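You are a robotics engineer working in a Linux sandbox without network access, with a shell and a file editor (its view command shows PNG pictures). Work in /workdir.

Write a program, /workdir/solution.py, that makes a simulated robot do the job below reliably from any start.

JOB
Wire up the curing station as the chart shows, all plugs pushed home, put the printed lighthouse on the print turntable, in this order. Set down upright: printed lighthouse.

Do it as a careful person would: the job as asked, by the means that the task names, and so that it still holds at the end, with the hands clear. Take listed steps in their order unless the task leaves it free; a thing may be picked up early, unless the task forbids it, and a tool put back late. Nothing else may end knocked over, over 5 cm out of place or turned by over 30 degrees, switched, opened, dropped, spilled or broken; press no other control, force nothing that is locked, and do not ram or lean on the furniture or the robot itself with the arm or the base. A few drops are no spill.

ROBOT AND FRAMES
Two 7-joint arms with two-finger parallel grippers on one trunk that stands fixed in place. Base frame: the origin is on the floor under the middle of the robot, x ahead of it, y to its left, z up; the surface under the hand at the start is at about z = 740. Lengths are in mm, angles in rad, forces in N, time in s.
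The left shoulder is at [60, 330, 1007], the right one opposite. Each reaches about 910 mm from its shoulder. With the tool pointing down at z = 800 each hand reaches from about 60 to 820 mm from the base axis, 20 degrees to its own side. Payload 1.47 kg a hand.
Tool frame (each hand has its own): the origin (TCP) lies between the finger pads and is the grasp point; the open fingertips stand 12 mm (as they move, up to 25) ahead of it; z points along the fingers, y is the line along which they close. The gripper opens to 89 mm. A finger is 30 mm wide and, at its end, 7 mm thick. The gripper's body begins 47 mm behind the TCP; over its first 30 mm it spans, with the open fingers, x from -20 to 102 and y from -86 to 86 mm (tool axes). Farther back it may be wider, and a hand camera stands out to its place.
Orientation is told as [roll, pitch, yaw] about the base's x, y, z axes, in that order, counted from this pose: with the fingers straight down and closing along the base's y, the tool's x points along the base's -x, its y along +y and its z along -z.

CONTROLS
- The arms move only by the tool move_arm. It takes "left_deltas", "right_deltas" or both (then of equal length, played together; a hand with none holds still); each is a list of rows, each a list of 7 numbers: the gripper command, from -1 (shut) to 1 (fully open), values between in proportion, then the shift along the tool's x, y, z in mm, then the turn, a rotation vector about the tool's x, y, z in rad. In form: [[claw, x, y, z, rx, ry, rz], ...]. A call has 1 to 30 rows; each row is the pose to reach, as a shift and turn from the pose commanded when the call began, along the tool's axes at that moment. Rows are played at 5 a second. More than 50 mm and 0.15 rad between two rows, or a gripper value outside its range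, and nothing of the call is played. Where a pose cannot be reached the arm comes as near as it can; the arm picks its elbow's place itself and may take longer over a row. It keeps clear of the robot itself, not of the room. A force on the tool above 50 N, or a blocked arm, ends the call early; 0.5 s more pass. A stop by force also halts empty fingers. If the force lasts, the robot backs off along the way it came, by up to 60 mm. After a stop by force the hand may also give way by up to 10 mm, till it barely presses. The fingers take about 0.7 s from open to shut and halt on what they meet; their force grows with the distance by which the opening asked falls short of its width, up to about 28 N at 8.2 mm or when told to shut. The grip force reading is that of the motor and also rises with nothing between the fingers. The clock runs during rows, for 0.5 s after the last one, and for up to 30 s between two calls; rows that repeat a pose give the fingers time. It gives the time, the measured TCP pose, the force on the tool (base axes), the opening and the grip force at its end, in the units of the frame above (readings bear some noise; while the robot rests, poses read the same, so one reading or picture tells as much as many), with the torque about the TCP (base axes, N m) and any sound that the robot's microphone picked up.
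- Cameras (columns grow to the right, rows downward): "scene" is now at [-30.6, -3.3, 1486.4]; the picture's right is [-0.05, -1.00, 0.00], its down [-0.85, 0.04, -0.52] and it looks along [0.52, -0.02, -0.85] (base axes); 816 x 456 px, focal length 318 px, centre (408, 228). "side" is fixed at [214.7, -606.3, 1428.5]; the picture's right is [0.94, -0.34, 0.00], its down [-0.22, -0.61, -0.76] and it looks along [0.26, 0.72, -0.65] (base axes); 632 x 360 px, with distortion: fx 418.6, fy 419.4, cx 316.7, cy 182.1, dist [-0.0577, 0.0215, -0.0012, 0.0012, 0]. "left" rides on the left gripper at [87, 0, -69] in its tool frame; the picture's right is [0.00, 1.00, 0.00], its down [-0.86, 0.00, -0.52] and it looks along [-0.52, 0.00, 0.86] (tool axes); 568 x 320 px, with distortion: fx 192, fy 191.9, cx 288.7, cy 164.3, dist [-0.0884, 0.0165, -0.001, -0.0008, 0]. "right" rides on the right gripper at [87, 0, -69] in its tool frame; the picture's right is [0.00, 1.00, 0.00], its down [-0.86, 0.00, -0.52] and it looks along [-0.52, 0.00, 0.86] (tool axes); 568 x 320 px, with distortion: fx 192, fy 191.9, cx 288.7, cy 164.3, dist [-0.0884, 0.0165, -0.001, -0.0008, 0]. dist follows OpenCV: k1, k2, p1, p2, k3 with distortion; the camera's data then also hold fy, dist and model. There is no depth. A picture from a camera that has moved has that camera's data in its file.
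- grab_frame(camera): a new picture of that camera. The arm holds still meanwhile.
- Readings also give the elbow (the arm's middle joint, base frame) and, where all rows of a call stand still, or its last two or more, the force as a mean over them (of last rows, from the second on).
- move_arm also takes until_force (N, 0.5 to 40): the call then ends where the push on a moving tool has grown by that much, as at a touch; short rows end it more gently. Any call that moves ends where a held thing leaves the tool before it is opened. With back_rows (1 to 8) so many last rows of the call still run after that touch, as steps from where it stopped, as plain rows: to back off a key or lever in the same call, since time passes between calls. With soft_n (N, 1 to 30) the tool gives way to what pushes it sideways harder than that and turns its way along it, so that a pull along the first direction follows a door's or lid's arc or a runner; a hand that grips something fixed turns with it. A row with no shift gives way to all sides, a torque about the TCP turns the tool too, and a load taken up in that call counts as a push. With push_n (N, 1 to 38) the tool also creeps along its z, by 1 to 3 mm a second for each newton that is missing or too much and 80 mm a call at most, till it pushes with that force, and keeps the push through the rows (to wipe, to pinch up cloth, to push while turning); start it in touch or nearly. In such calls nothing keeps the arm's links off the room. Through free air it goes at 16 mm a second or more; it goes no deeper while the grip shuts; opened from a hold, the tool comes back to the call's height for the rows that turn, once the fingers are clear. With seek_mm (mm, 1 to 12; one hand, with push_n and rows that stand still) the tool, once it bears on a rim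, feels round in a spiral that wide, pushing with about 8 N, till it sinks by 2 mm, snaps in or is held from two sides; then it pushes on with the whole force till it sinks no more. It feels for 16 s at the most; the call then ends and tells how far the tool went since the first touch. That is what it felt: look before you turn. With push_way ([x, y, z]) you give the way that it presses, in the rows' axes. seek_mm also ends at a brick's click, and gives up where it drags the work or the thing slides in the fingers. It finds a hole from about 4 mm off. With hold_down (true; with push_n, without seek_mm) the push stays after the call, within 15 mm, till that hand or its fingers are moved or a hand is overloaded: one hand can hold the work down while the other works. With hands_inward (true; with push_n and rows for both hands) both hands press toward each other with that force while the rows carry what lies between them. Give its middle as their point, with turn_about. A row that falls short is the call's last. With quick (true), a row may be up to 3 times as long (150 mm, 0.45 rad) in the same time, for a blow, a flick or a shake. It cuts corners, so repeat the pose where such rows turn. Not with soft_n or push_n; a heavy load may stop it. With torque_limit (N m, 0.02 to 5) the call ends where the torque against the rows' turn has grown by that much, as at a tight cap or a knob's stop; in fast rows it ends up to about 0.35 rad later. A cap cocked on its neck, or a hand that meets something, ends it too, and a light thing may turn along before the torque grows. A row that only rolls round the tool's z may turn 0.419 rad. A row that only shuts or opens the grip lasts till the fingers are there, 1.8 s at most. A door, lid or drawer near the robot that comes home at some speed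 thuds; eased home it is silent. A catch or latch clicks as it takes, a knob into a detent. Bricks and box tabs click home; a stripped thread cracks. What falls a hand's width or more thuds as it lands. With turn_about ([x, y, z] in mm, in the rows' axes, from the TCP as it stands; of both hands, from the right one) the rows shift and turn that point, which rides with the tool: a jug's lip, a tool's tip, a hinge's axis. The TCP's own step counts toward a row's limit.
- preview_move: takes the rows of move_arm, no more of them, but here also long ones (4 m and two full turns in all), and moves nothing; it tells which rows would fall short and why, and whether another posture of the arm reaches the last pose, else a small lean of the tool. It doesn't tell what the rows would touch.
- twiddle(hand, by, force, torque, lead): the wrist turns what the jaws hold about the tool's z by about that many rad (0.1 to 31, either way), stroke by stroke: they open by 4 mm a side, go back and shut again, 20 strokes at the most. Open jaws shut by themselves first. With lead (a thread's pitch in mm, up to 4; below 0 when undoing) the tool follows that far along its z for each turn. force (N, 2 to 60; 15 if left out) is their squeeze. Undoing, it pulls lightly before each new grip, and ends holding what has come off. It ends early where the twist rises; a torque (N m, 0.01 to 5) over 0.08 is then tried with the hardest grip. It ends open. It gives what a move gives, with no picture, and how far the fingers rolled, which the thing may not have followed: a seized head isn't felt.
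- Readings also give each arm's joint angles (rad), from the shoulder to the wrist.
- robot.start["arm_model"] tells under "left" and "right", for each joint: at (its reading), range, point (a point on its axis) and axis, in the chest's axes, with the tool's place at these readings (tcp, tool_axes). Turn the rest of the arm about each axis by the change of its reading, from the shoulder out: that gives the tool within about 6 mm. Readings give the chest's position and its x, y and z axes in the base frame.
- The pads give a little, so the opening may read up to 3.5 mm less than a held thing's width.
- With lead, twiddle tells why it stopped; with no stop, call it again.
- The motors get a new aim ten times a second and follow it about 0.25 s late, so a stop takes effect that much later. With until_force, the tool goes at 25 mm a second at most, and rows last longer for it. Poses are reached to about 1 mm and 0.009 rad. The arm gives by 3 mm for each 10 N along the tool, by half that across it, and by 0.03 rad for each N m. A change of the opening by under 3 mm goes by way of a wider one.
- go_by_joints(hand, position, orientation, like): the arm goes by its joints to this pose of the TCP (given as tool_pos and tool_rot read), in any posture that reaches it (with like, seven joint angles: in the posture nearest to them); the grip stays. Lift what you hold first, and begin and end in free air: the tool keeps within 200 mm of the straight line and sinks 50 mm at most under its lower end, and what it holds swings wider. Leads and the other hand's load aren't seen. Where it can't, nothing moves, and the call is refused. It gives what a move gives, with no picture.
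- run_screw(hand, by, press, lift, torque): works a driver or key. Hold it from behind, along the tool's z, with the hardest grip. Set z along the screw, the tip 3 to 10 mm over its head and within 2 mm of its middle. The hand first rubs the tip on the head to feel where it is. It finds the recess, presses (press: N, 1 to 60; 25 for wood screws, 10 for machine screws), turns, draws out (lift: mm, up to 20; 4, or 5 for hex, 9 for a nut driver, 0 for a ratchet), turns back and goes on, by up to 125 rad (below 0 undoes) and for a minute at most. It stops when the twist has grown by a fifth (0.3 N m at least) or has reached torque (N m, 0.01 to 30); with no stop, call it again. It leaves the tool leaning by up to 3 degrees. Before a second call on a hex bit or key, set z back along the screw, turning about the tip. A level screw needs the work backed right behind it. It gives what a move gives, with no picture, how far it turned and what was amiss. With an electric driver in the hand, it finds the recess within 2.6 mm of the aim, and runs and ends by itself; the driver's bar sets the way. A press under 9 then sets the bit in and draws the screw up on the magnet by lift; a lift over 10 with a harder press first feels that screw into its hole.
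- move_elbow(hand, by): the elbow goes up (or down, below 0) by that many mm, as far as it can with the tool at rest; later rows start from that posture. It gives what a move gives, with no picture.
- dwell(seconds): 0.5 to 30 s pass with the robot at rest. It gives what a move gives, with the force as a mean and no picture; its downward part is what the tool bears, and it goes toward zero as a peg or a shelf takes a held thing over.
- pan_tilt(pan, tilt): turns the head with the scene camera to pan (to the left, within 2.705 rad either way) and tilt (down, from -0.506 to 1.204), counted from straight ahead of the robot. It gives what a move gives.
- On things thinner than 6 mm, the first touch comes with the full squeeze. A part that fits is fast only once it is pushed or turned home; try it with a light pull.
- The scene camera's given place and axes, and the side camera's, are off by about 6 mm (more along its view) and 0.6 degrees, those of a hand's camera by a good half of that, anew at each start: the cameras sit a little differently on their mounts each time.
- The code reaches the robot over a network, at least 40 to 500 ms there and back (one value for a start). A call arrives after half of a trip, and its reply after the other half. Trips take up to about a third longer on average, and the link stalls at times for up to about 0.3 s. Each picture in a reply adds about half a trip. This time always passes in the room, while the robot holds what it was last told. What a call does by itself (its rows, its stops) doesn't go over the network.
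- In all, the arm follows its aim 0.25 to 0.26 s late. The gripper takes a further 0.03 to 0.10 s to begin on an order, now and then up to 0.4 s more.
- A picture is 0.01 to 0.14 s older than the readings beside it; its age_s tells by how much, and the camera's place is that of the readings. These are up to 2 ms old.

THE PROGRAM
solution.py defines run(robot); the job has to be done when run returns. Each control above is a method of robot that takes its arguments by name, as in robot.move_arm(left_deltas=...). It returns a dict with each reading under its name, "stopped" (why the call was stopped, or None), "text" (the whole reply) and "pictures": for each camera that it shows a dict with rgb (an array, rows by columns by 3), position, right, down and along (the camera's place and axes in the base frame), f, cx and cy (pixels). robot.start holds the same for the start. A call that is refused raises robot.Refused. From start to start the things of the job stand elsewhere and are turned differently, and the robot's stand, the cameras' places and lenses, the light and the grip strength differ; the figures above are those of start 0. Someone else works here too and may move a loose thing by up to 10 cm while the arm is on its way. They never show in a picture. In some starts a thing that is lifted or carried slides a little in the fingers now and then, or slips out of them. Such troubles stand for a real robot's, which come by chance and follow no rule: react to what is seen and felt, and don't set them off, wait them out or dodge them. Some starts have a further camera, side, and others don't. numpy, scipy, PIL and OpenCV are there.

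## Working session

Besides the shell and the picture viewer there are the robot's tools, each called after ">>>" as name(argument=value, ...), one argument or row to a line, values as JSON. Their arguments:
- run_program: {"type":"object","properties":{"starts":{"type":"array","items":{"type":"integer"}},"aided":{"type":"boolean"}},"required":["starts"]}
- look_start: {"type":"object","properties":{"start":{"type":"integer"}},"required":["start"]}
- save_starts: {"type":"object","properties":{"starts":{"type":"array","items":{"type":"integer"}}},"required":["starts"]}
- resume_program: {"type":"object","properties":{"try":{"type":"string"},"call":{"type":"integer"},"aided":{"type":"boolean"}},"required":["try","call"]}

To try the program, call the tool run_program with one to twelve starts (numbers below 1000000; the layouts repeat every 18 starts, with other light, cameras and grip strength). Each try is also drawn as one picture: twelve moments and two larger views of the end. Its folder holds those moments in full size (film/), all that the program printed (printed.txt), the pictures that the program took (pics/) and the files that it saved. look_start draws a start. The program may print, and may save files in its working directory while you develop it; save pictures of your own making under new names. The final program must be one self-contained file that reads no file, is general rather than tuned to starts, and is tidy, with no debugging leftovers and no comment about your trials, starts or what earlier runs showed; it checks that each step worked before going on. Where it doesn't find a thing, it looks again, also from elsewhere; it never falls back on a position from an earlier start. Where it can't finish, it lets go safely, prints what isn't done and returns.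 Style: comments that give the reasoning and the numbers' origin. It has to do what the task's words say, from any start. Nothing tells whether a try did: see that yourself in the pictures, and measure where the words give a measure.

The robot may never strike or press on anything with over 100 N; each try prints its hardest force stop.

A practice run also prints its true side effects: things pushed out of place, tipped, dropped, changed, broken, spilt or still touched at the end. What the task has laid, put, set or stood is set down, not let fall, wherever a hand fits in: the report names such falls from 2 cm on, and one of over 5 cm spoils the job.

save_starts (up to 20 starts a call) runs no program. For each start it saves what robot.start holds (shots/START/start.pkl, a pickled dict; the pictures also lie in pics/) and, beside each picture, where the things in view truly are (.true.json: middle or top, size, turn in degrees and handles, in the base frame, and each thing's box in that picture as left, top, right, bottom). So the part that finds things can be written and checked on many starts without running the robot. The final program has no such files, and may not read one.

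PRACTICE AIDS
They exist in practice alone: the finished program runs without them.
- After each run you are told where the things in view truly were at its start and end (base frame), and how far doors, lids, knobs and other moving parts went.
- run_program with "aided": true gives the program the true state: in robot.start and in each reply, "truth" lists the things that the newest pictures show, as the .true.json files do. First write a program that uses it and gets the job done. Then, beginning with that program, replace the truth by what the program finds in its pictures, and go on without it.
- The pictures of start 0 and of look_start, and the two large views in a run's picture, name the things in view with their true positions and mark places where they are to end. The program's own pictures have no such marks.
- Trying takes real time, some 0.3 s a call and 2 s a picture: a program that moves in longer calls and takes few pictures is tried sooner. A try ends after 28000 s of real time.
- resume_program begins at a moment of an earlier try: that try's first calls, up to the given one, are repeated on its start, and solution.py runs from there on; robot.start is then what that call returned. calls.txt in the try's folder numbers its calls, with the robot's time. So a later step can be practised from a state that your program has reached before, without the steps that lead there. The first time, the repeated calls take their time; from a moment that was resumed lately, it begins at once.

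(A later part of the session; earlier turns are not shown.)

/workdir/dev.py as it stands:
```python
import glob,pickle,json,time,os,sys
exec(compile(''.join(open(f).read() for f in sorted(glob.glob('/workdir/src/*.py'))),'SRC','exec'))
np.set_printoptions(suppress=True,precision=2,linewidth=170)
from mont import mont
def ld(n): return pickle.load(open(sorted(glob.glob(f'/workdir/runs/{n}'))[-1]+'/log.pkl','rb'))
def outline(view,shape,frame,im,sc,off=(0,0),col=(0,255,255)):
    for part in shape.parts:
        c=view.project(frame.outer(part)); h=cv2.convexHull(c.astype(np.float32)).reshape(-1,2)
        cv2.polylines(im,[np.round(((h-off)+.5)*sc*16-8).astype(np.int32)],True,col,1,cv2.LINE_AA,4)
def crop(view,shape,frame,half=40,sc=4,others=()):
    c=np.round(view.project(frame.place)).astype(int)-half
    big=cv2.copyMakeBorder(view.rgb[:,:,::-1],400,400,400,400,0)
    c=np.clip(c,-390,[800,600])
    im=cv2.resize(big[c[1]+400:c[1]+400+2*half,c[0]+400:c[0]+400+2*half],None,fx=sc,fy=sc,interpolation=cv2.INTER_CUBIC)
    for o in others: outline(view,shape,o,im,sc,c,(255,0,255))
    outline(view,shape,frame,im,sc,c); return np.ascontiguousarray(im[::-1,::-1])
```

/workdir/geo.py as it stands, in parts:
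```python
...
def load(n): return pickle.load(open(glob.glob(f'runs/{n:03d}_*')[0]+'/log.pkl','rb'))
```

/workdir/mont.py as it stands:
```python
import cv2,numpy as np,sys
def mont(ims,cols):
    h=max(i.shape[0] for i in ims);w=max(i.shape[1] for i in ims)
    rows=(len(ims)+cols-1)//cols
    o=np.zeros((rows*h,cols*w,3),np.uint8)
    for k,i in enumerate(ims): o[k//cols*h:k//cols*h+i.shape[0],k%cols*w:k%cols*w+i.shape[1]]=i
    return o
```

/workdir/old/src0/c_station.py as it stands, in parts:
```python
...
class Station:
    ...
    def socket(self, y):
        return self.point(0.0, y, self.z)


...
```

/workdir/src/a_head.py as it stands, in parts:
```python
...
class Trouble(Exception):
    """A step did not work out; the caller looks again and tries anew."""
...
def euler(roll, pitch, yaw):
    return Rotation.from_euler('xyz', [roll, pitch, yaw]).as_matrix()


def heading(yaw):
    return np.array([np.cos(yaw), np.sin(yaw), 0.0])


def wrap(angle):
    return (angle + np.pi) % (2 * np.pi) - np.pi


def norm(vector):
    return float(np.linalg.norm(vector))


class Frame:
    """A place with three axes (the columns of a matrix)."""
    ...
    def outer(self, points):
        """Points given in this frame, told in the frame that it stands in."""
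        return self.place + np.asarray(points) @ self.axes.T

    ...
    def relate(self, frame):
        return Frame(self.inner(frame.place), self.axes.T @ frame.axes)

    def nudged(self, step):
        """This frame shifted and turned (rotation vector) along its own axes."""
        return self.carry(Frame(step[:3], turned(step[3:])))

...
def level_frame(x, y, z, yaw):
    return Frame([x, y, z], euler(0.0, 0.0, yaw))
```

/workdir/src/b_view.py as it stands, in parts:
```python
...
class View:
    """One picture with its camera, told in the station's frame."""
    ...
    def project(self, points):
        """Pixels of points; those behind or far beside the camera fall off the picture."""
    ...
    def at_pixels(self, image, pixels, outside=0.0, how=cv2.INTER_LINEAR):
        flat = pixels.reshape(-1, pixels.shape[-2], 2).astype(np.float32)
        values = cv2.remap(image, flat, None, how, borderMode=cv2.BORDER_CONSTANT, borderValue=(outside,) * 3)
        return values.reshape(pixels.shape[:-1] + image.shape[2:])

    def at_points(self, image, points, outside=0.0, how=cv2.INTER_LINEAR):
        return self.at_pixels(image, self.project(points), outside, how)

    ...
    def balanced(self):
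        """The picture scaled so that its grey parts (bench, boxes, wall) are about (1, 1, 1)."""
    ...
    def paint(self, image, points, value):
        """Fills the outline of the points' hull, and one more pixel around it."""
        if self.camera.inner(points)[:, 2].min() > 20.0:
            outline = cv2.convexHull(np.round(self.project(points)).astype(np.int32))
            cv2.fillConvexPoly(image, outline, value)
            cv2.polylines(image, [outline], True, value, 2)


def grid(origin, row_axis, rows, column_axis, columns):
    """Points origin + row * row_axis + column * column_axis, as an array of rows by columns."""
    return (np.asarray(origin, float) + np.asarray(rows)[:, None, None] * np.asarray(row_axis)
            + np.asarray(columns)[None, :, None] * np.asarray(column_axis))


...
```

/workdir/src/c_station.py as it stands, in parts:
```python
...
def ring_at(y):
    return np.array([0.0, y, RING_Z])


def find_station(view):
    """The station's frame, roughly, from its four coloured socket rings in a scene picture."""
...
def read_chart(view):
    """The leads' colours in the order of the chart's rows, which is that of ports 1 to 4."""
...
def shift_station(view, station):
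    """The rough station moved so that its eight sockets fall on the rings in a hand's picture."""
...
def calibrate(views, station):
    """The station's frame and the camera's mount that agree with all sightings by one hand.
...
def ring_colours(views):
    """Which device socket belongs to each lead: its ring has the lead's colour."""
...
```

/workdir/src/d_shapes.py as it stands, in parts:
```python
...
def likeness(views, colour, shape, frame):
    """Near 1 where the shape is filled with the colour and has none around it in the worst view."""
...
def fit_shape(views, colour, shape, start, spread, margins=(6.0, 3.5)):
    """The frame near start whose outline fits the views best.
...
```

View /workdir/v/s.png

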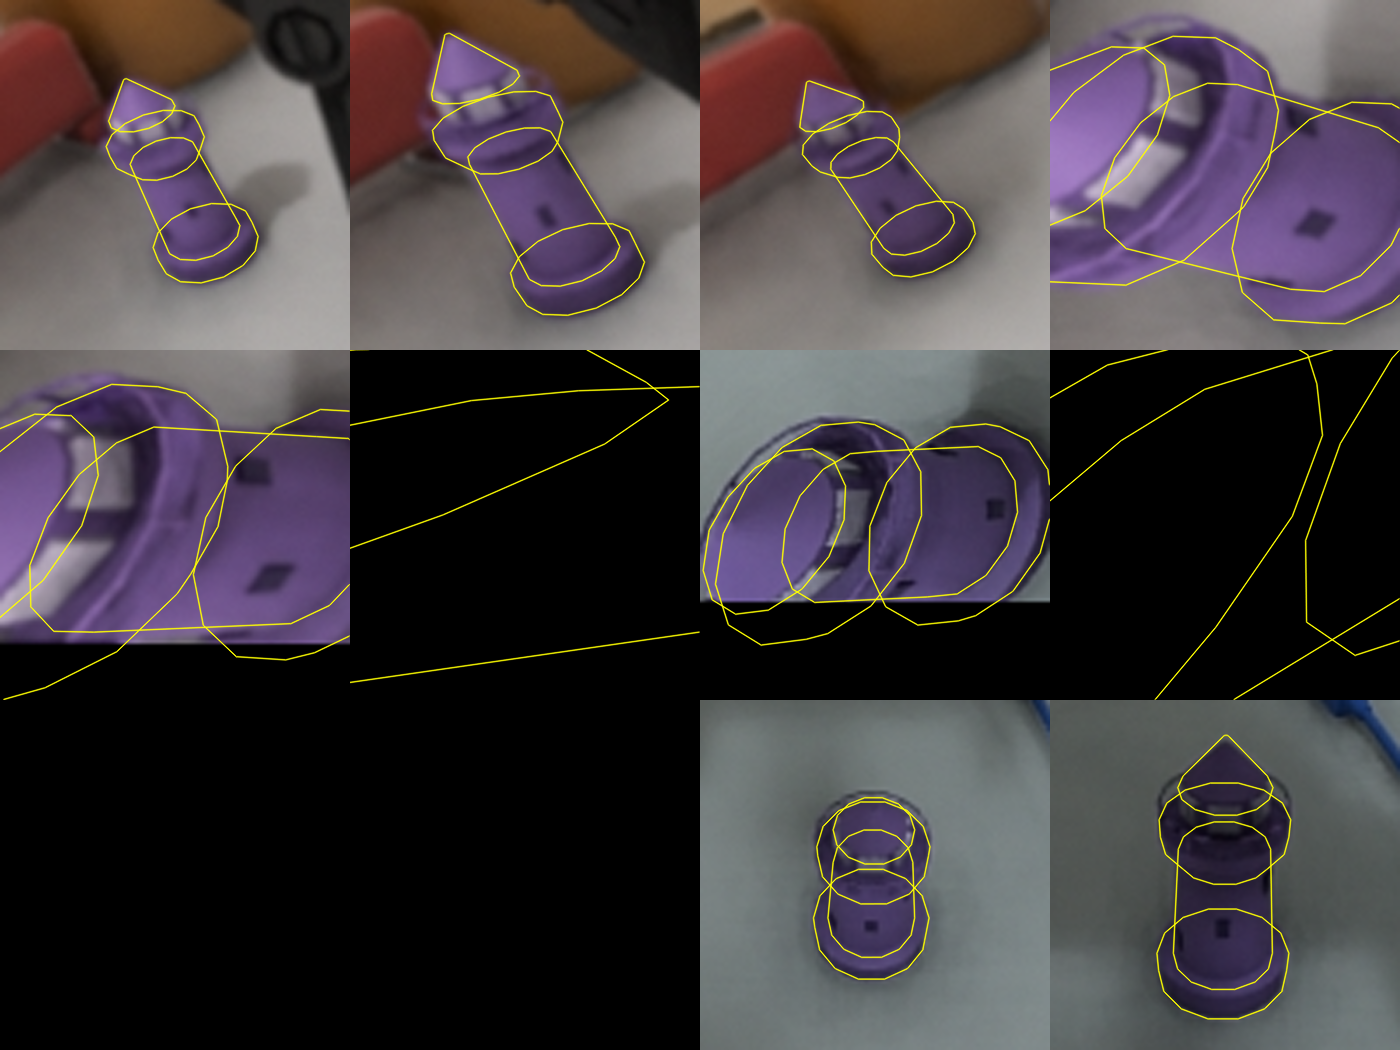

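```bash
cd /workdir; ls src; cat src/d_shapes.py | sed -n 15,80p; grep -h -i "short\|preview" runs/00[234]*/printed.txt | cut -c1-420 | head -8; python3 - <<'E'
import json,glob
seen={}
for s in range(18):
    for f in sorted(glob.glob(f'shots/{s}/pics/*.true.json')):
        for t in json.load(open(f))['things']:
            seen.setdefault(t['name'],t)
for k,t in seen.items(): print({a:b for a,b in t.items() if a!='box'})
E
```

```text
a_head.py
b_view.py
c_station.py
d_shapes.py
class Shape:
    """Convex parts in a thing's own frame.  A tail is drawn, but its surroundings are not judged."""

    def __init__(self, parts, tail=()):
        self.parts, self.drawn = list(parts), list(parts) + list(tail)


# A plug's frame: origin in the middle of its body, x towards the pin.  Behind the body come the
# tapered strain relief and the cable.  The grey pin does not show against the bench.
PLUG_HALF_LENGTH, PLUG_HALF_WIDTH, PIN_TIP = 13.0, 7.0, 24.0
PLUG = Shape([rounded_box((PLUG_HALF_LENGTH, PLUG_HALF_WIDTH, PLUG_HALF_WIDTH), 2.0),
              turned_part((-13.0, 4.0), (-24.0, 2.5))], [turned_part((-24.0, 1.8), (-40.0, 1.8))])


# The lighthouse's frame: origin under its base, x up its axis.  Base, tower, gallery and roof.
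TOWER = Shape([turned_part((0.0, 16.0), (6.0, 16.0)), turned_part((6.0, 12.0), (36.0, 9.5)),
               turned_part((35.0, 10.0), (39.0, 13.0), (43.0, 13.0)), turned_part((50.0, 9.0), (60.0, 0.5))])
UPRIGHT = euler(0.0, -np.pi / 2, 0.0)


def depth_inside(view, parts, frame, pixels):
    """How many px each pixel lies inside the outline of the parts (below 0: outside)."""
    depths = []
    for part in parts:
        corners = view.project(frame.outer(part))
        corners = corners[cv2.convexHull(corners.astype(np.float32), returnPoints=False).ravel()]
        edges = np.roll(corners, -1, 0) - corners
        normals = edges[:, ::-1] * (-1, 1) / np.maximum(np.linalg.norm(edges, axis=1), 1e-9)[:, None]
        depths.append((pixels @ normals.T - (corners * normals).sum(1)).min(1))
    return np.max(depths, 0)


class Patch:
    """The pixels of a view on and around a thing, without those where it may be hidden."""

    def __init__(self, view, colour, shape, frame, margin):
        self.view, self.shape = view, shape
        self.scale = view.scale_at(frame.place)
        reach = margin * self.scale + 1.0
        corners = view.project(frame.outer(np.concatenate(shape.parts)))
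        size = np.array(view.rgb.shape[1::-1])
        low = np.clip(corners.min(0) - reach, 0, size).astype(int)
        high = np.clip(corners.max(0) + reach + 1, 0, size).astype(int)
        pixels = np.mgrid[low[0]:high[0], low[1]:high[1]].reshape(2, -1).T
        pixels = pixels[view.hidden(colour)[pixels[:, 1], pixels[:, 0]] == 0]
        self.pixels = pixels[depth_inside(view, shape.parts, frame, pixels) > -reach]
        rows, columns = self.pixels[:, 1], self.pixels[:, 0]
        amount = view.colour(colour)[rows, columns]
        purity = amount / np.maximum(view.balanced[rows, columns].max(1), 0.15)
        lit, pure = np.percentile([amount, purity], 92, axis=1) if len(amount) else (1.0, 1.0)
        # Side faces have about 0.6 of the lit faces' colour; in deep shade only its purity is left.
        self.seen = np.maximum(amount / (0.65 * np.clip(lit, 0.5, 1.1)), (purity / max(pure, 0.8) - 0.5) / 0.35).clip(0, 1)
        self.area = cv2.contourArea(cv2.convexHull(corners.astype(np.float32)))

    def drawn(self, frame):
        depth = depth_inside(self.view, self.shape.drawn, frame, self.pixels)
        return 0.5 + 0.5 * np.tanh((depth + 0.2) / 1.1)     # the lens blurs edges by about 1 px


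def likeness(views, colour, shape, frame):
    """Near 1 where the shape is filled with the colour and has none around it in the worst view."""
    scores = []
    for view in views:
        patch = Patch(view, colour, shape, frame, 4.0)
        drawn = patch.drawn(frame)
        if drawn.sum() > 0.3 * patch.area > 0:
right hand would fall short: row 2 (row 2: the arm is stretched; short by 169.0 mm and 0.332 rad; no clear posture reaches the last pose from here) dict_keys(['stopped', 'text', 'right hand would fall short', 'truth', 'pictures'])
{'name': 'red lead', 'centre': [275.0, -8.0, 742.0], 'corners': [[203.0, 15.0, 739.0], [201.0, -31.0, 739.0], [370.0, -39.0, 747.0], [369.0, 27.0, 747.0]], 'top_z': 747.0}
{'name': 'red plug', 'centre': [391.0, 28.0, 747.0], 'size': [14.0, 14.0, 48.0], 'yaw': -89.0, 'tilt': 90, 'foot_top_z': [740.0, 754.0]}
{'name': 'green lead', 'centre': [388.0, -211.0, 743.0], 'corners': [[316.0, -209.0, 742.0], [325.0, -256.0, 742.0], [488.0, -216.0, 747.0], [469.0, -153.0, 747.0]], 'top_z': 747.0}
{'name': 'green plug', 'centre': [490.0, -147.0, 747.0], 'size': [14.0, 14.0, 48.0], 'yaw': -74.0, 'tilt': 90, 'foot_top_z': [740.0, 754.0]}
{'name': 'blue lead', 'centre': [364.0, 202.0, 743.0], 'corners': [[287.0, 199.0, 742.0], [296.0, 163.0, 742.0], [464.0, 200.0, 747.0], [444.0, 262.0, 747.0]], 'top_z': 747.0}
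{'name': 'blue plug', 'centre': [465.0, 269.0, 747.0], 'size': [14.0, 14.0, 48.0], 'yaw': -72.0, 'tilt': 90, 'foot_top_z': [740.0, 754.0]}
{'name': 'yellow lead', 'centre': [415.0, -64.0, 745.0], 'corners': [[353.0, -33.0, 750.0], [355.0, -97.0, 743.0], [509.0, -96.0, 747.0], [507.0, -30.0, 747.0]], 'top_z': 750.0}
{'name': 'yellow plug', 'centre': [529.0, -29.0, 747.0], 'size': [14.0, 14.0, 48.0], 'yaw': -89.0, 'tilt': 90, 'foot_top_z': [740.0, 754.0]}
{'name': 'printed lighthouse', 'centre': [326.0, 312.0, 770.0], 'size': [32.0, 32.0, 60.0], 'yaw': -150.0, 'tilt': 0, 'foot_top_z': [740.0, 800.0]}
{'name': 'print turntable', 'top': [625.0, -155.0, 816.0], 'size': [64.0, 64.0], 'yaw': -90.0}
{'name': 'enamel pot', 'centre': [328.0, 480.0, 761.0], 'size': [36.0, 36.0, 42.0], 'yaw': -90.0, 'tilt': 0, 'foot_top_z': [740.0, 782.0]}
{'name': 'long mould wall', 'centre': [461.0, -445.0, 773.0], 'size': [136.0, 4.0, 51.0], 'yaw': -90.0, 'tilt': 0, 'foot_top_z': [748.0, 799.0]}
{'name': 'short mould wall', 'centre': [415.0, -495.0, 773.0], 'size': [54.0, 4.0, 51.0], 'yaw': -90.0, 'tilt': 0, 'foot_top_z': [748.0, 799.0]}
{'name': 'red tape gun', 'centre': [512.0, 449.0, 769.0], 'size': [307.0, 125.0, 58.0], 'yaw': 10.0, 'tilt': 0, 'foot_top_z': [740.0, 798.0], 'handles': [[423.0, 416.0, 769.0]]}
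{'name': 'wiring chart', 'centre': [762.0, -37.0, 873.0], 'size': [420.0, 193.0, 265.0], 'yaw': -91.0, 'tilt': 0, 'foot_top_z': [740.0, 1005.0]}
```

```bash
cd /workdir; cat > src/e_bench.py <<'E'
# ---------------------------------------------------------------- what lies on the bench
CELL = 2.0
BENCH_XS, BENCH_YS = np.arange(-330.0, 0.0, CELL), np.arange(-440.0, 440.0, CELL)


def bench_level(z):
    return grid(z * UP, AHEAD, BENCH_XS, LEFT, BENCH_YS)


def agreed(views, colours, points, without=None):
    """For each colour, how well all views that see the points agree that it is there.

    A plug's frame given as without is left out.
    """
    shares, hidden = [], []
    for view in views:
        pixels = view.project(points)
        blank = np.zeros(view.rgb.shape[:2], np.float32)
        for part in PLUG.parts if without is not None else ():
            view.paint(blank, without.outer(part), 1.0)
        shares.append([view.at_pixels(view.colour(name), pixels) for name in colours])
        hidden.append([view.at_pixels(np.maximum(view.hidden(name), blank), pixels, 1.0) for name in colours])
    shares, hidden = np.array(shares), np.array(hidden)
    return np.minimum(np.maximum(shares, hidden).min(0), (shares * (1 - hidden)).max(0))


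def blobs(layers, heights, blur, count):
    """The middles of the thickest patches in maps of one colour at several heights."""
    # One view alone cannot tell the height, so the lowest is preferred.
    scores = np.array([cv2.GaussianBlur(layer, None, blur / CELL) - 0.003 * z for layer, z in zip(layers, heights)])
    best = scores.max(0)
    rows, columns = np.nonzero((best == ndimage.maximum_filter(best, 11)) & (best > 0.2))
    peaks = sorted(zip(rows, columns), key=lambda cell: -best[cell])[:count]
    return [np.array([BENCH_XS[row], BENCH_YS[column], heights[scores[:, row, column].argmax()]])
            for row, column in peaks]


def plug_near(views, colour, place):
    """The plug that best explains a blob, and its likeness."""
    yaws = np.radians(np.arange(-180.0, 180.0, 20.0))
    rough = np.array([likeness(views, colour, PLUG, level_frame(*place, yaw)) for yaw in yaws])
    if rough.max() < 0.3:
        return None, 0.0
    # The body looks the same from both ends; after the fit the strain relief tells them apart.
    fits = [fit_shape(views, colour, PLUG, level_frame(*place, yaws[rough.argmax()] + turn), (6, 6, 3, 0, 0.1, 0.3))
            for turn in (0.0, np.pi)]
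    return max(((fit, likeness(views, colour, PLUG, fit)) for fit in fits), key=lambda pair: pair[1])


def seat(y, out=0.0):
    """The frame of a plug that is this far out of home; at home its body is 1 mm off the front."""
    return Frame([-PLUG_HALF_LENGTH - 1.0 - out, y, PIN_Z])


class Survey:
    """The plugs as two or more views show them: the filled sockets and the loose plugs by colour."""

    def __init__(self, views, sockets):
        self.views = views
        self.filled = {y for colour in LEADS for y in sockets[colour]
                       if max(likeness(views, colour, PLUG, seat(y, out)) for out in (0.0, 4.0)) > 0.55}
        heights = (7.0, 13.0, 20.0, 28.0, 36.0, 46.0)
        layers = np.array([agreed(views, LEADS, bench_level(z)) for z in heights])
        self.cover = dict(zip(LEADS, layers.max(0) > 0.3))
        self.loose = {}
        for index, colour in enumerate(LEADS):
            taken = [seat(y).place for y in sockets[colour] if y in self.filled]
            wanted, found = 2 - len(taken), []
            for place in blobs(layers[:, index], heights, 4.0, 7):
                if sum(score > 0.8 for score, _ in found) >= wanted:
                    break
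                if all(norm(place - other) > 13.0 for other in taken):
                    plug, score = plug_near(views, colour, place)
                    if score > 0.55 and all(norm(plug.place - other) > 12.0 for other in taken):
                        found.append((score, plug))
                        taken.append(plug.place)
            self.loose[colour] = [plug for _, plug in sorted(found, key=lambda pair: -pair[0])[:wanted]]
            for score, plug in found: dbg('  ', colour, plug, round(score, 2))  #dbg


def room_on_bench(views):
    """For each cell of the bench, the distance to the nearest thing that is not plain grey."""
    points = bench_level(3.0)
    taken = []
    for view in views:
        odd = (np.ptp(view.balanced, axis=2) > 0.17) | (view.balanced.max(2) < 0.3)
        taken.append(view.at_points(odd.astype(np.float32), points, 1.0) > 0.3)
    return CELL * ndimage.distance_transform_edt(~np.all(taken, 0))


def find_tower(views):
    """The lighthouse's frame, standing or lying, or None."""
    heights = (15.0, 28.0)
    layers = [agreed(views, ['purple'], bench_level(z))[0] for z in heights]
    fits = []
    for x, y, _ in blobs(layers, heights, 7.0, 2):
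        fits.append(fit_shape(views, 'purple', TOWER, Frame([x, y, 0.0], UPRIGHT), (0, 15, 15, 0, 0, 0), (14, 8, 4)))
        if likeness(views, 'purple', TOWER, fits[-1]) > 0.78:
            break
        # Lying, it rests on the rims of its base and its gallery.
        lying = [level_frame(x, y, 14.5, yaw).nudged([-24.0, 0, 1.5, 0, 0.07, 0]) for yaw in np.arange(0, 6.2, 0.52)]
        lying.sort(key=lambda frame: -likeness(views, 'purple', TOWER, frame))
        fits += [fit_shape(views, 'purple', TOWER, frame, (12, 12, 0, 0, 0, 0.3), (10, 4)) for frame in lying[:3]]
    scores = [likeness(views, 'purple', TOWER, fit) for fit in fits]
    dbg('   tower', [(fit, round(score, 2)) for fit, score in zip(fits, scores)])  #dbg
    return fits[np.argmax(scores)] if max(scores, default=0.0) > 0.62 else None


E
cat > src/f_grasp.py <<'E'
# ---------------------------------------------------------------- planning a grasp
# A grip frame has its origin at the TCP; unturned, the fingers point down, close along y, and the
# hand camera is behind (-x).  The narrowly opened fingertips end this far below the TCP.
FINGER_LENGTH, FINGER_HALF_WIDTH, FINGER_THICKNESS = 24.7, 15.0, 7.0
LEAN = 0.08                 # keeps the gripper's body off the fan and the lamp while plugging in
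GRIP_BEHIND = 7.0           # of the plug's middle, so that its nose stands out of the fingers
DEEP, SHALLOW = 1.4, 4.8    # fingertips over the bench; the second clears a 3.6 mm cable
PLUG_OPENING = 24.0


def grip_frame(place, yaw=0.0, lean=0.0):
    """With lean the fingertips point forward, away from the camera."""
    return Frame(place, euler(0.0, -lean, yaw))


def raised(frame, by):
    return Frame(frame.place + by * UP, frame.axes)


def tip_drop(lean):
    """How far the fingers' lowest corner lies under the TCP."""
    return FINGER_LENGTH * np.cos(lean) + FINGER_HALF_WIDTH * abs(np.sin(lean))


def grip_for(target, held):
    """The grip frame that brings a thing, held as given, to the target frame."""
    return target.carry(held.relate(Frame()))


def clears_station(grip):
    """Whether fingers, knuckles, body and camera stay off the boxes and what stands on them."""
    points = [[x, side * y, z] for side in (-1, 1) for x, y, z in (
        (15, 21, -25), (-15, 21, -25), (18, 36, 20), (-18, 36, 20), (20, 55, 47), (-20, 55, 47),
        (25, 65, 77), (-25, 65, 77), (40, 45, 110), (-102, 45, 47), (-110, 45, 80))]
    x, y, z = grip.outer(points).T
    # The boxes are 70 high, knob and plates 82; fan and lamp, at the ends, stand 25 back.
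    return not np.any((np.abs(y) < 350) & ((x > -2) & (z < 72) | (x > 12) & (z < 84)
                                           | (x > 22) & (z < 165) & (np.abs(y) > 120)))


class Grasp:
    """How the fingers get round a plug among the cables.

    They come down at the entry, where nothing raised lies under them, and slide along the plug to
    the grip, which pushes a cable that lies over it out of the way.  Cables flat on the bench are
    passed by keeping the fingertips above them.
    """

    def __init__(self, views, plug, backwards=False):
        step = 1.5
        us, vs = np.arange(-90.0, 80.0, step), np.arange(-30.0, 30.1, step)
        ground = level_frame(*plug.place[:2], 0.0, plug.yaw + np.pi * backwards)
        lowest = max(plug.place[2] - PLUG_HALF_WIDTH, 0.0)
        layers = [agreed(views, COLOURS, ground.outer(grid(z * UP, AHEAD, us, LEFT, vs)), plug).max(0)
                  for z in np.arange(lowest + 2.0, 50.0, 3.0)] + [np.zeros((len(us), len(vs)), np.float32)] * 2
        low, high = (ndimage.uniform_filter(np.max(part, 0), 2) for part in (layers[:2], layers[2:]))
        # Straight ahead of the grip a cable would be lifted by the plug's nose.
        self.covered = high[(us > 0) & (us < 30)][:, np.abs(vs) < 14].max() > 0.3
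        # The footprint of a fingertip, with 1 to 2 mm to spare all round.
        size = round((2 * FINGER_HALF_WIDTH + 4) / step), round((FINGER_THICKNESS + 1) / step)
        low, high = ndimage.maximum_filter(low, size), ndimage.maximum_filter(high, size)

        def under_fingers(layer, u, v, opening):
            columns = np.searchsorted(vs + step / 2, v + np.array([-0.5, 0.5]) * (opening + FINGER_THICKNESS))
            return float(layer[np.searchsorted(us + step / 2, u), columns].max())

        self.lean = LEAN + np.clip(plug.rise * (-1 if backwards else 1), -0.2, 0.2)

        def frame_at(u, v, tips):
            return ground.carry(grip_frame([u, v, max(tips, lowest + DEEP) + tip_drop(self.lean)], 0.0, self.lean))

        self.cost = np.inf
        for slide in sorted(np.arange(-60.0, 55.0, 3.0), key=abs):
            u_entry, u_grip = slide - GRIP_BEHIND, np.clip(slide, -6.0, 3.0) - GRIP_BEHIND
            if not (clears_station(frame_at(u_entry, 0.0, DEEP)) and clears_station(frame_at(u_grip, 0.0, DEEP))):
                continue
            for opening, v in ((PLUG_OPENING, 0.0), (20.0, 0.0), (PLUG_OPENING, -2.5), (PLUG_OPENING, 2.5)):
                blocked = np.clip(under_fingers(high, u_entry, v, opening) - 0.2, 0, 0.3) / 0.3
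                cost = 4.0 * blocked + abs(slide) / 60 + 0.6 * (u_entry != u_grip) + 0.1 * (v != 0 or opening < PLUG_OPENING)
                if cost < self.cost:
                    flat = u_entry == u_grip and max(under_fingers(low, u_entry, v, opening), blocked) < 0.25
                    tips = DEEP if flat else SHALLOW
                    self.cost, self.opening = cost, opening
                    self.entry, self.grip = frame_at(u_entry, v, tips), frame_at(u_grip, 0.0, tips)
                    self.covered |= u_entry < u_grip and cost < 2


E
cat > src/g_arms.py <<'E'
# ---------------------------------------------------------------- the arms
class Arms:
    """Moves the hands through grip frames given in the station's frame."""

    def __init__(self, robot):
        self.robot, self.reading = robot, robot.start
        self.station = {hand: Frame() for hand in HANDS}
        self.mount = {hand: np.zeros(6) for hand in HANDS}
        self.opening = {hand: self.gap(hand) for hand in HANDS}

    def grip(self, hand):
        return self.station[hand].relate(Frame(self.reading[f'{hand}_tool_pos'], euler(*self.reading[f'{hand}_tool_rot'])))

    def gap(self, hand):
        return self.reading[f'{hand}_finger_gap']

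    def look(self, hand):
        return View(self.robot.grab_frame(camera=hand)['pictures'][hand], self.station[hand], self.mount[hand])

    def parked(self, hand):
        """High beside the robot: out of the other arm's way and of the scene camera's sight."""
        return self.station[hand].relate(Frame([330.0, 400.0 * SIDE[hand], 1050.0]))

    def _between(self, hand, way, step, turn):
        """Frames from the present one along the way, at most step and turn apart."""
        def coordinates(frame):
            roll, pitch, yaw = Rotation.from_matrix(frame.axes).as_euler('xyz')
            # The wrist turns far outward but little inward, so yaw is counted accordingly.
            return np.array([*frame.place, roll, pitch, SIDE[hand] * (wrap(SIDE[hand] * yaw - 1.3) + 1.3)])

        corners = [coordinates(frame) for frame in [self.grip(hand)] + list(way)]
        frames = []
        for start, end in zip(corners, corners[1:]):
            count = int(max(norm(end[:3] - start[:3]) / step, np.abs(end[3:] - start[3:]).sum() / turn)) + 1
            frames += [Frame(at[:3], euler(*at[3:])) for at in np.linspace(start, end, count + 1)[1:]]
        return frames

    def _rows(self, hand, start, frames):
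        claw = float(np.clip(self.opening[hand] / 44.5 - 1, -1, 1))
        steps = [start.relate(frame) for frame in frames]
        return [[claw, *(TOOL_DOWN @ step.place).tolist(),
                 *(TOOL_DOWN @ Rotation.from_matrix(step.axes).as_rotvec()).tolist()] for step in steps]

    def _paths(self, ways, step, turn):
        paths = {hand: self._between(hand, way, step, turn) for hand, way in ways.items()}
        length = max(map(len, paths.values()))
        return {hand: path + path[-1:] * (length - len(path)) for hand, path in paths.items()}

    def reaches(self, ways):
        paths = self._paths(ways, 400.0, 0.8)
        reply = self.robot.preview_move(**{f'{hand}_deltas': self._rows(hand, self.grip(hand), path[:30])
                                           for hand, path in paths.items()})
        dbg('   preview', {k: v for k, v in reply.items() if 'short' in k} or reply['text'][:60])  #dbg
        return not any('fall short' in key for key in reply)

    def move_both(self, ways, step=45.0, **options):
        """Plays the ways; tells whether the touch that until_force asks for ended them."""
        paths = self._paths(ways, step, 0.13)
        starts = {hand: self.grip(hand) for hand in ways}
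        while any(paths.values()):
            self.reading = self.robot.move_arm(**options, **{
                f'{hand}_deltas': self._rows(hand, starts[hand], path[:30]) for hand, path in paths.items()})
            dbg_move(self, ways, options)  #dbg
            if self.reading['stopped']:
                if 'as much as was asked' in self.reading['stopped']:
                    return True
                raise Trouble(self.reading['stopped'])
            starts = {hand: path[:30][-1] for hand, path in paths.items()}
            paths = {hand: path[30:] for hand, path in paths.items()}
        if not options and any(norm(self.grip(hand).place - way[-1].place) > 12.0 for hand, way in ways.items()):
            raise Trouble('an arm fell short of its goal')
        return False

    def move(self, hand, *way, step=45.0, **options):
        return self.move_both({hand: way}, step, **options)

    def move_alone(self, hand, *way):
        """Moves one hand while the other gets out of its way."""
        self.move_both(self.alone(hand, way))

    def alone(self, hand, way):
        other = HANDS[1 - HANDS.index(hand)]
        return {hand: list(way), other: [self.parked(other)]}

    def set_fingers(self, hand, opening):
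        self.opening[hand] = opening
        self.move(hand, self.grip(hand))


E
cat > src/h_job.py <<'E'
# ---------------------------------------------------------------- the job
TRAVEL_Z = 140.0            # TCP height at which the fingers pass over everything on the bench
HOVER = 55.0                # over the grip: the camera then has 1.3 px to the mm on the plug
# TCP x, y (to the hand's own side), z, yaw (outward) and lean of the views of the sockets.
CALIBRATION_POSES = ((-150, 150, 140, -0.4, 0.5), (-70, 120, 98, 0.35, 0.1),
                     (-110, -20, 160, -0.2, 0.0), (-90, 60, 98, 0.0, 0.35))
# From the first pose both hand cameras together see the bench from its edge to the sockets.
SURVEY_POSES = ((-175, 120, 175, 0.0, 0.0), (-215, 200, 210, 0.0, 0.0), (-120, 150, 150, 0.0, 0.0))


def mirrored(hand, x, y, z, yaw, lean):
    return grip_frame([x, SIDE[hand] * y, z], SIDE[hand] * yaw, lean)


def at_height(frame, z):
    return raised(frame, z - frame.place[2])


class Worker:
    """What wiring and carrying have in common."""

    def __init__(self, arms):
        self.arms = arms

    def rise(self, hand):
        """The way straight up to the height of travel."""
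        here = self.arms.grip(hand)
        return [at_height(here, TRAVEL_Z)] if here.place[2] < TRAVEL_Z - 10 else []

    def stretch(self, hand, place):
        """Level distance from the hand's shoulder; the arm reaches about 725 mm with the tool down."""
        return norm((self.arms.station[hand].outer(place) - [60.0, 330.0 * SIDE[hand], 0.0])[:2])


def get_bearings(arms):
    """Finds the station for each arm and returns the two sockets of each lead, left one first."""
    for pan, tilt in ((0.0, 0.95), (0.0, 0.75), (0.3, 0.9), (-0.3, 0.9)):
        try:
            arms.move_both({hand: [arms.parked(hand)] for hand in HANDS})
            arms.robot.pan_tilt(pan=pan, tilt=tilt)
            scene = View(arms.robot.grab_frame(camera='scene')['pictures']['scene'])
            station = find_station(scene)
            rows = read_chart(scene)
            views = {hand: [] for hand in HANDS}
            for hand in HANDS:
                arms.station[hand], arms.opening[hand] = station, 0.0
                for pose in CALIBRATION_POSES:
                    arms.move_alone(hand, mirrored(hand, *pose))
                    views[hand].append(arms.look(hand))
                    if len(views[hand]) == 1:
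                        arms.station[hand] = shift_station(views[hand][0], station)
                station, arms.mount[hand] = calibrate(views[hand], arms.station[hand])
                arms.station[hand] = station
                arms.move(hand, mirrored(hand, -175, 260, 175, 0.0, 0.0))
                dbg(hand, station, arms.mount[hand].round(3))  #dbg
            devices = ring_colours(views['left'] + views['right'])
            return {colour: sorted((port, devices[colour]), reverse=True) for colour, port in zip(rows, PORT_Y)}
        except Trouble as trouble:
            print(f'Looking again: {trouble}.')
    raise Trouble('the station and its chart could not be made out')


class Step:
    """One plug to be taken by one hand, to its socket or (socket None) to a better place."""

    def __init__(self, cost, hand, colour, plug, grasp, socket, backwards=False):
        self.cost, self.hand, self.colour, self.plug = cost, hand, colour, plug
        self.grasp, self.socket, self.backwards, self.spot = grasp, socket, backwards, None


class Wiring(Worker):
    ROUNDS = 34             # eight plugs, and room for several new tries at each

    def __init__(self, arms, sockets):
        super().__init__(arms)
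        self.sockets = sockets
        self.filled = set()
        self.setbacks = []      # colour and place of each plug at which a try failed

    def missing(self):
        return [f'{colour} lead, {"timer port" if y in PORT_Y else "device end"}'
                for colour, ys in self.sockets.items() for y in ys if y not in self.filled]

    def run(self):
        vantage = 0
        for _ in range(self.ROUNDS):
            try:
                survey = self.survey(SURVEY_POSES[vantage % len(SURVEY_POSES)])
                if not self.missing() and self.check_seats():
                    return
                step = self.choose(survey)
                vantage = 0 if step else vantage + 1
                if step:
                    self.take_step(step, survey)
            except Trouble as trouble:
                print(f'Trying anew: {trouble}.')
                self.let_go()
        raise Trouble('the wiring does not come right')

    def survey(self, pose):
        self.arms.opening.update(left=0.0, right=0.0)       # shut fingers hide the least
        self.arms.move_both({hand: self.rise(hand) + [mirrored(hand, *pose)] for hand in HANDS})
        survey = Survey([self.arms.look(hand) for hand in HANDS], self.sockets)
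        dbg('SURVEY filled', sorted(survey.filled)); dbg_truth(self.arms)  #dbg
        self.filled = survey.filled
        return survey

    # ------------------------------------------------------------ which plug next
    def pairs(self, survey, colour):
        """Each loose plug of a lead with its socket, so that the lead's legs do not cross."""
        plugs, free = survey.loose[colour], [y for y in self.sockets[colour] if y not in survey.filled]
        if len(plugs) == 2:
            left = np.cross(UP, plugs[0].axes[:, 0] + plugs[1].axes[:, 0]) + LEFT
            plugs = sorted(plugs, key=lambda plug: -plug.place @ left)
        elif plugs:
            free = [min(free, key=lambda y: abs(y - plugs[0].place[1]))]
        return list(zip(plugs, free))

    def upset(self, survey, colour, plug, y):
        """How much harder plugging this one in would make it to get at the others."""
        cost = 0.0
        for name, others in survey.loose.items():
            for other in others:
                if other is plug:
                    continue
                x, aside = other.place[0], other.place[1] - y
                # The cable will hang from the socket and come down on what lies before it.
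                cost += np.clip((160 + x) / 80, 0, 1) * np.clip((60 - abs(aside)) / 30, 0, 1)
                if name == colour:
                    # Its own other leg is best left well to its proper side, but not dragged.
                    apart = aside if y == self.sockets[colour][1] else -aside
                    cost += np.clip((80 - apart) / 50, 0, 2) + max(np.hypot(x, aside) - 180, 0) / 150
        return cost + 0.4 * (len(survey.loose[colour]) == 2)

    def choose(self, survey):
        """The least troublesome step that an arm can make."""
        steps = []
        for colour in LEADS:
            for plug, y in self.pairs(survey, colour):
                failed = sum(name == colour and norm(place - plug.place) < 25 for name, place in self.setbacks)
                grasps = [Grasp(survey.views, plug, backwards) for backwards in (False, True)]
                upset = self.upset(survey, colour, plug, y)
                dbg('   option', colour, y, 'grasp', round(grasps[0].cost, 2), 'upset', round(upset, 2), 'failed', failed)  #dbg
                for hand in HANDS:
                    far = [max(self.stretch(hand, place) - 500, 0) / 500 for place in (plug.place, seat(y).place)]
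                    base = 1.5 * failed + far[0] + max(-SIDE[hand] * plug.yaw - 0.6, 0)
                    steps += [Step(base + grasps[0].cost + upset + far[1], hand, colour, plug, grasps[0], y),
                              Step(base + grasps[0].cost + 5.0, hand, colour, plug, grasps[0], None),
                              Step(base + grasps[1].cost + 7.0, hand, colour, plug, grasps[1], None, True)]
                    for step in steps[-3:]:
                        step.aim = y
        for step in sorted(steps, key=lambda step: step.cost):
            if np.isfinite(step.cost) and self.stretch(step.hand, step.plug.place) < 780:
                goal = seat(step.socket, -3.0) if step.socket is not None else self.free_spot(survey, step)
                end = grip_for(goal, step.grasp.grip.relate(step.plug))
                way = [at_height(step.grasp.grip, TRAVEL_Z), step.grasp.entry, step.grasp.grip, raised(end, 30.0), end]
                if self.stretch(step.hand, end.place) < 780 and self.arms.reaches(self.arms.alone(step.hand, way)):
                    return step
        return None

    def free_spot(self, survey, step):
        """Where to lay a plug down: on bare bench, pin towards the boxes, near its socket."""
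        points = bench_level(PLUG_HALF_WIDTH)
        x, y = points[..., 0], points[..., 1]
        reach = np.linalg.norm((self.arms.station[step.hand].outer(points) - [60, 330 * SIDE[step.hand], 0])[..., :2], axis=2)
        score = np.minimum(room_on_bench(survey.views), 45.0) - 0.08 * np.abs(y - step.aim) - 0.05 * np.abs(x + 110)
        score -= np.maximum(reach - 700, 0) + np.maximum(x + 80, 0) + np.maximum(-240 - x, 0) + np.maximum(np.abs(y) - 310, 0)
        ends = [plug.place for plug in survey.loose[step.colour] if plug is not step.plug]
        for end in ends + [seat(at).place for at in self.sockets[step.colour] if at in survey.filled]:
            # The cable is 400 mm long and needs some of that for its bends.
            apart = np.linalg.norm(points - end, axis=2)
            score -= np.maximum(apart - 270, 0) + 0.5 * np.maximum(90 - apart, 0)
        return Frame(points[np.unravel_index(score.argmax(), score.shape)])

    # ------------------------------------------------------------ one plug
    def take_step(self, step, survey):
        hand = step.hand
        dbg('STEP', hand, step.colour, step.plug, 'to', step.socket, 'cost', round(step.cost, 2))  #dbg
        self.setbacks.append((step.colour, step.plug.place))
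        held = self.pick_plug(step, survey)
        if step.socket is None or not self.plug_in(hand, step.colour, held, step.socket):
            self.lay_down(hand, grip_for(self.free_spot(survey, step), held))

    def pick_plug(self, step, survey):
        """Takes the plug off the bench and returns its frame in the grip."""
        arms, hand, colour = self.arms, step.hand, step.colour
        arms.opening[hand] = PLUG_OPENING
        hover = raised(step.grasp.grip, HOVER)
        arms.move_alone(hand, at_height(hover, TRAVEL_Z), hover)
        view = arms.look(hand)
        plug = fit_shape([view], colour, PLUG, step.plug, (6, 6, 0, 0, 0, 0.2), (9.0, 3.5))
        if likeness([view], colour, PLUG, plug) < 0.55 or norm(plug.place - step.plug.place) > 9.0:
            raise Trouble(f'the {colour} plug is no longer where it was')
        views = survey.views + [view]
        plug = fit_shape(views, colour, PLUG, plug, (3, 3, 3, 0, 0.1, 0.1), (3.5,))
        dbg('   3 views', plug); dbg_truth(self.arms, colour)  #dbg
        if plug.place[2] < PLUG_HALF_WIDTH + 1.5 and abs(plug.rise) < 0.06:
            flat = level_frame(*plug.place[:2], PLUG_HALF_WIDTH, plug.yaw)
            plug = fit_shape([view], colour, PLUG, flat, (3, 3, 0, 0, 0, 0.1), (3.5,))
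        grasp = Grasp(views, plug, step.backwards)
        if not np.isfinite(grasp.cost):
            raise Trouble(f'the {colour} plug lies too near the boxes')
        dbg('   grasp', round(grasp.cost, 2), grasp.opening, plug.relate(grasp.entry), 'covered', grasp.covered)  #dbg

        arms.opening[hand] = grasp.opening
        arms.move(hand, at_height(grasp.entry, hover.place[2]), raised(grasp.entry, 24.0), step=15.0)
        if arms.move(hand, grasp.entry, step=4.0, until_force=4.0):
            if arms.grip(hand).place[2] > grasp.entry.place[2] + 5.0:
                raise Trouble(f'the fingers met something over the {colour} plug')
            # They stand on a cable; a little higher they let it lie and still reach the plug.
            grasp.grip = at_height(grasp.grip, arms.grip(hand).place[2] + 1.0)
            arms.move(hand, at_height(grasp.entry, grasp.grip.place[2]))
        if norm((grasp.grip.place - grasp.entry.place)[:2]) > 3.0:
            arms.move(hand, grasp.grip, step=4.0, until_force=6.0)

        # The plug may have been nudged on the way, so the last word is that of a new picture.
        for _ in range(3):
            view = arms.look(hand)
            now = fit_shape([view], colour, PLUG, plug, (6, 4, 0, 0, 0, 0.2))
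            here = arms.grip(hand)
            wanted = at_height(now.carry(plug.relate(grasp.grip)), here.place[2])
            miss = here.relate(wanted)
            dbg('   before closing', now, round(likeness([view], colour, PLUG, now), 2), 'miss', miss)  #dbg
            if likeness([view], colour, PLUG, now) < 0.5 or abs(miss.place[1]) > 7.0 or abs(miss.yaw) > 0.5:
                raise Trouble(f'the {colour} plug is not between the fingers')
            if abs(miss.place[0]) < 3.0:
                break
            arms.move(hand, wanted, step=4.0, until_force=6.0)
        arms.set_fingers(hand, 0.0)
        if not 11.0 < arms.gap(hand) < 15.8:        # the body is 14 wide, and the pads give a little
            raise Trouble(f'the fingers did not close on the {colour} plug alone')

        # Closing centres the plug and turns it into line; its place along the fingers stays.
        here = arms.grip(hand)
        held = here.relate(now)
        held = Frame(held.place * [1, 0, 1], euler(0.0, -np.arcsin(held.axes[2, 0]), np.pi * step.backwards))
        way = [raised(here, 4.0)]
        if grasp.covered:
            way.append(Frame(way[0].place - 35.0 * heading(here.yaw), here.axes))
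        arms.move(hand, *way, at_height(way[-1], 85.0), step=12.0)
        return held

    def plug_in(self, hand, colour, held, y):
        """Carries the held plug to its socket and pushes it home; False if it is still in the hand."""
        arms = self.arms
        reach_in = PIN_TIP - PLUG_HALF_LENGTH - 1.0     # how deep the pin goes
        before = grip_for(seat(y, reach_in + 28.0), held)
        arms.move(hand, at_height(before, 85.0), before, step=20.0)
        view = arms.look(hand)
        here = arms.grip(hand)
        now = fit_shape([view], colour, PLUG, here.carry(held), (4, 0.5, 0, 0, 0, 0))
        slip = here.carry(held).relate(now)
        score = likeness([view], colour, PLUG, now)
        dbg('   in hand', held, 'slip', slip, round(score, 2)); dbg_truth(self.arms, colour, hand)  #dbg
        if arms.gap(hand) < 11.0:
            raise Trouble(f'the {colour} plug slipped out of the fingers')
        if score < 0.6 or norm(slip.place) > 5.0:
            print(f'The {colour} plug has shifted in the fingers.')
            return False
        held = here.relate(now)

        def depth():
            """How far the plug is out of home, if it has kept its place in the fingers."""
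            return seat(y).place[0] - arms.grip(hand).outer(held.place)[0]

        arms.move(hand, grip_for(seat(y, reach_in + 4.0), held), step=10.0)
        if arms.move(hand, grip_for(seat(y, reach_in + 2.0), held), grip_for(seat(y, 4.0), held), step=1.5, until_force=7.0):
            if depth() > reach_in - 3.0:
                dbg('   SEEK')  #dbg
                way = (TOOL_DOWN @ arms.grip(hand).axes.T @ AHEAD).tolist()
                arms.move(hand, arms.grip(hand), push_n=18.0, seek_mm=5.0, push_way=way)
        home = depth() < reach_in - 3.0 and self.push_home(hand)
        dbg('   home', home, 'depth', round(depth(), 1))  #dbg
        if depth() > 4.0 and not home:
            print(f'The {colour} plug did not go in.')
            arms.move(hand, Frame(arms.grip(hand).place - 45.0 * AHEAD, arms.grip(hand).axes), step=8.0)
            return False
        self.release(hand)
        return True

    def push_home(self, hand):
        """Pushes along x with 25 N, well over the catch's hold; tells whether it snapped."""
        here = self.arms.grip(hand)
        heard = self.arms.reading.get('heard') or ''
        # The arm gives by some 11 mm under that force; the stop takes the push off again.
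        stopped = self.arms.move(hand, Frame(here.place + 28.0 * AHEAD, here.axes), step=2.0, until_force=25.0)
        heard += self.arms.reading.get('heard') or ''
        if not stopped:
            self.ease(hand)
        return 'snap' in heard

    def ease(self, hand):
        """Takes a lasting push off, or the hand would spring forward as the fingers open."""
        for _ in range(4):
            force = self.arms.station[hand].axes.T @ self.arms.reading[f'{hand}_wrist_force']
            if force[0] > -4.0:
                return
            here = self.arms.grip(hand)
            self.arms.move(hand, Frame(here.place + force[0] / 2.6 * AHEAD, here.axes))    # about 2.2 N to the mm

    def release(self, hand):
        self.arms.set_fingers(hand, PLUG_OPENING)
        self.arms.move(hand, raised(self.arms.grip(hand), 40.0), step=20.0)

    def lay_down(self, hand, grip):
        self.arms.move(hand, at_height(self.arms.grip(hand), 85.0), at_height(grip, 85.0), raised(grip, 22.0), step=20.0)
        self.arms.move(hand, raised(grip, -3.0), step=4.0, until_force=3.0)
        self.release(hand)

    def let_go(self):
        """After a setback: lays a plug that is still held on the bench and lifts the hands."""
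        for hand in HANDS:
            here = self.arms.grip(hand)
            try:
                if self.arms.opening[hand] == 0.0 and self.arms.gap(hand) > 2.0 and here.place[2] > 40.0:
                    clear = Frame([min(here.place[0], -90.0), *here.place[1:]], here.axes)
                    self.arms.move(hand, clear, step=10.0)
                    self.arms.move(hand, at_height(clear, tip_drop(here.rise) + DEEP), step=5.0, until_force=3.0)
                if here.place[2] < TRAVEL_Z - 10:
                    self.release(hand)
            except Trouble as trouble:
                print(f'While letting go: {trouble}.')

    # ------------------------------------------------------------ the last check
    def check_seats(self):
        """Looks at every plug from near and pushes those again that have come out a little."""
        arms, sound = self.arms, True
        colours = {y: colour for colour, ys in self.sockets.items() for y in ys}
        for ys in np.reshape(sorted(colours, reverse=True), (-1, 2)):
            hand = min(HANDS, key=lambda hand: self.stretch(hand, ring_at(ys.mean())))
            arms.move_alone(hand, *self.rise(hand), grip_frame([-45.0, ys.mean(), 105.0], 0.0, LEAN))
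            view = arms.look(hand)
            for y in ys:
                plug = fit_shape([view], colours[y], PLUG, seat(y), (4, 1, 0, 0, 0, 0.05))
                out = seat(y).place[0] - plug.place[0]
                dbg('   seat', colours[y], y, 'out', round(out, 2), plug, round(likeness([view], colours[y], PLUG, plug), 2))  #dbg
                if out > 1.5:
                    print(f'Pushing the {colours[y]} plug home again.')
                    sound = False
                    grip = grip_frame(seat(y, min(out, 3.0)).outer([-GRIP_BEHIND, 0.0, 21.0]), 0.0, LEAN)
                    arms.opening[hand] = PLUG_OPENING
                    arms.move(hand, raised(grip, 45.0), raised(grip, 26.0), step=20.0)
                    if arms.move(hand, grip, step=4.0, until_force=4.0):
                        raise Trouble(f'the fingers met something beside the {colours[y]} plug')
                    arms.set_fingers(hand, 0.0)
                    self.push_home(hand)
                    self.release(hand)
            arms.move(hand, mirrored(hand, -110, 200, TRAVEL_Z, 0.0, 0.0))
        return sound


E
cat > src/i_tower.py <<'E'
class Lighthouse(Worker):
    TURNTABLE = np.array([42.5, -170.0, 76.0])      # the middle of its plate
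    GALLERY = 41.0                                  # height of the grip: the widest part, 26 mm
    OPENING = 48.0
    ASIDE = 360.0                                   # no lead gets farther left than this
    # Views of the bench, left part first: hand, TCP x and y.
    VANTAGES = (('left', -175, 280), ('left', -175, 40), ('right', -175, -220), ('left', -230, 380),
                ('left', -100, 300), ('right', -230, -40), ('right', -100, -300))

    def find(self):
        """Looks along the bench; returns the lighthouse's frame and the view that shows it."""
        for hand, x, y in self.VANTAGES:
            self.arms.opening[hand] = 0.0
            self.arms.move_alone(hand, *self.rise(hand), grip_frame([x, y, 185.0]))
            view = self.arms.look(hand)
            tower = find_tower([view])
            dbg_truth(self.arms, 'lighthouse')  #dbg
            if tower is not None:
                return tower, view
        raise Trouble('the lighthouse is not in sight')

    def bare_spot(self, view, x, y):
        """The place near x, y with the most room around it."""
        points = bench_level(0.0)
        score = np.minimum(room_on_bench([view]), 60.0) - np.linalg.norm((points - [x, y, 0.0]) * [0.15, 0.8, 0], axis=2)
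        return points[np.unravel_index(score.argmax(), score.shape)]

    def grips(self, hand, base, lean):
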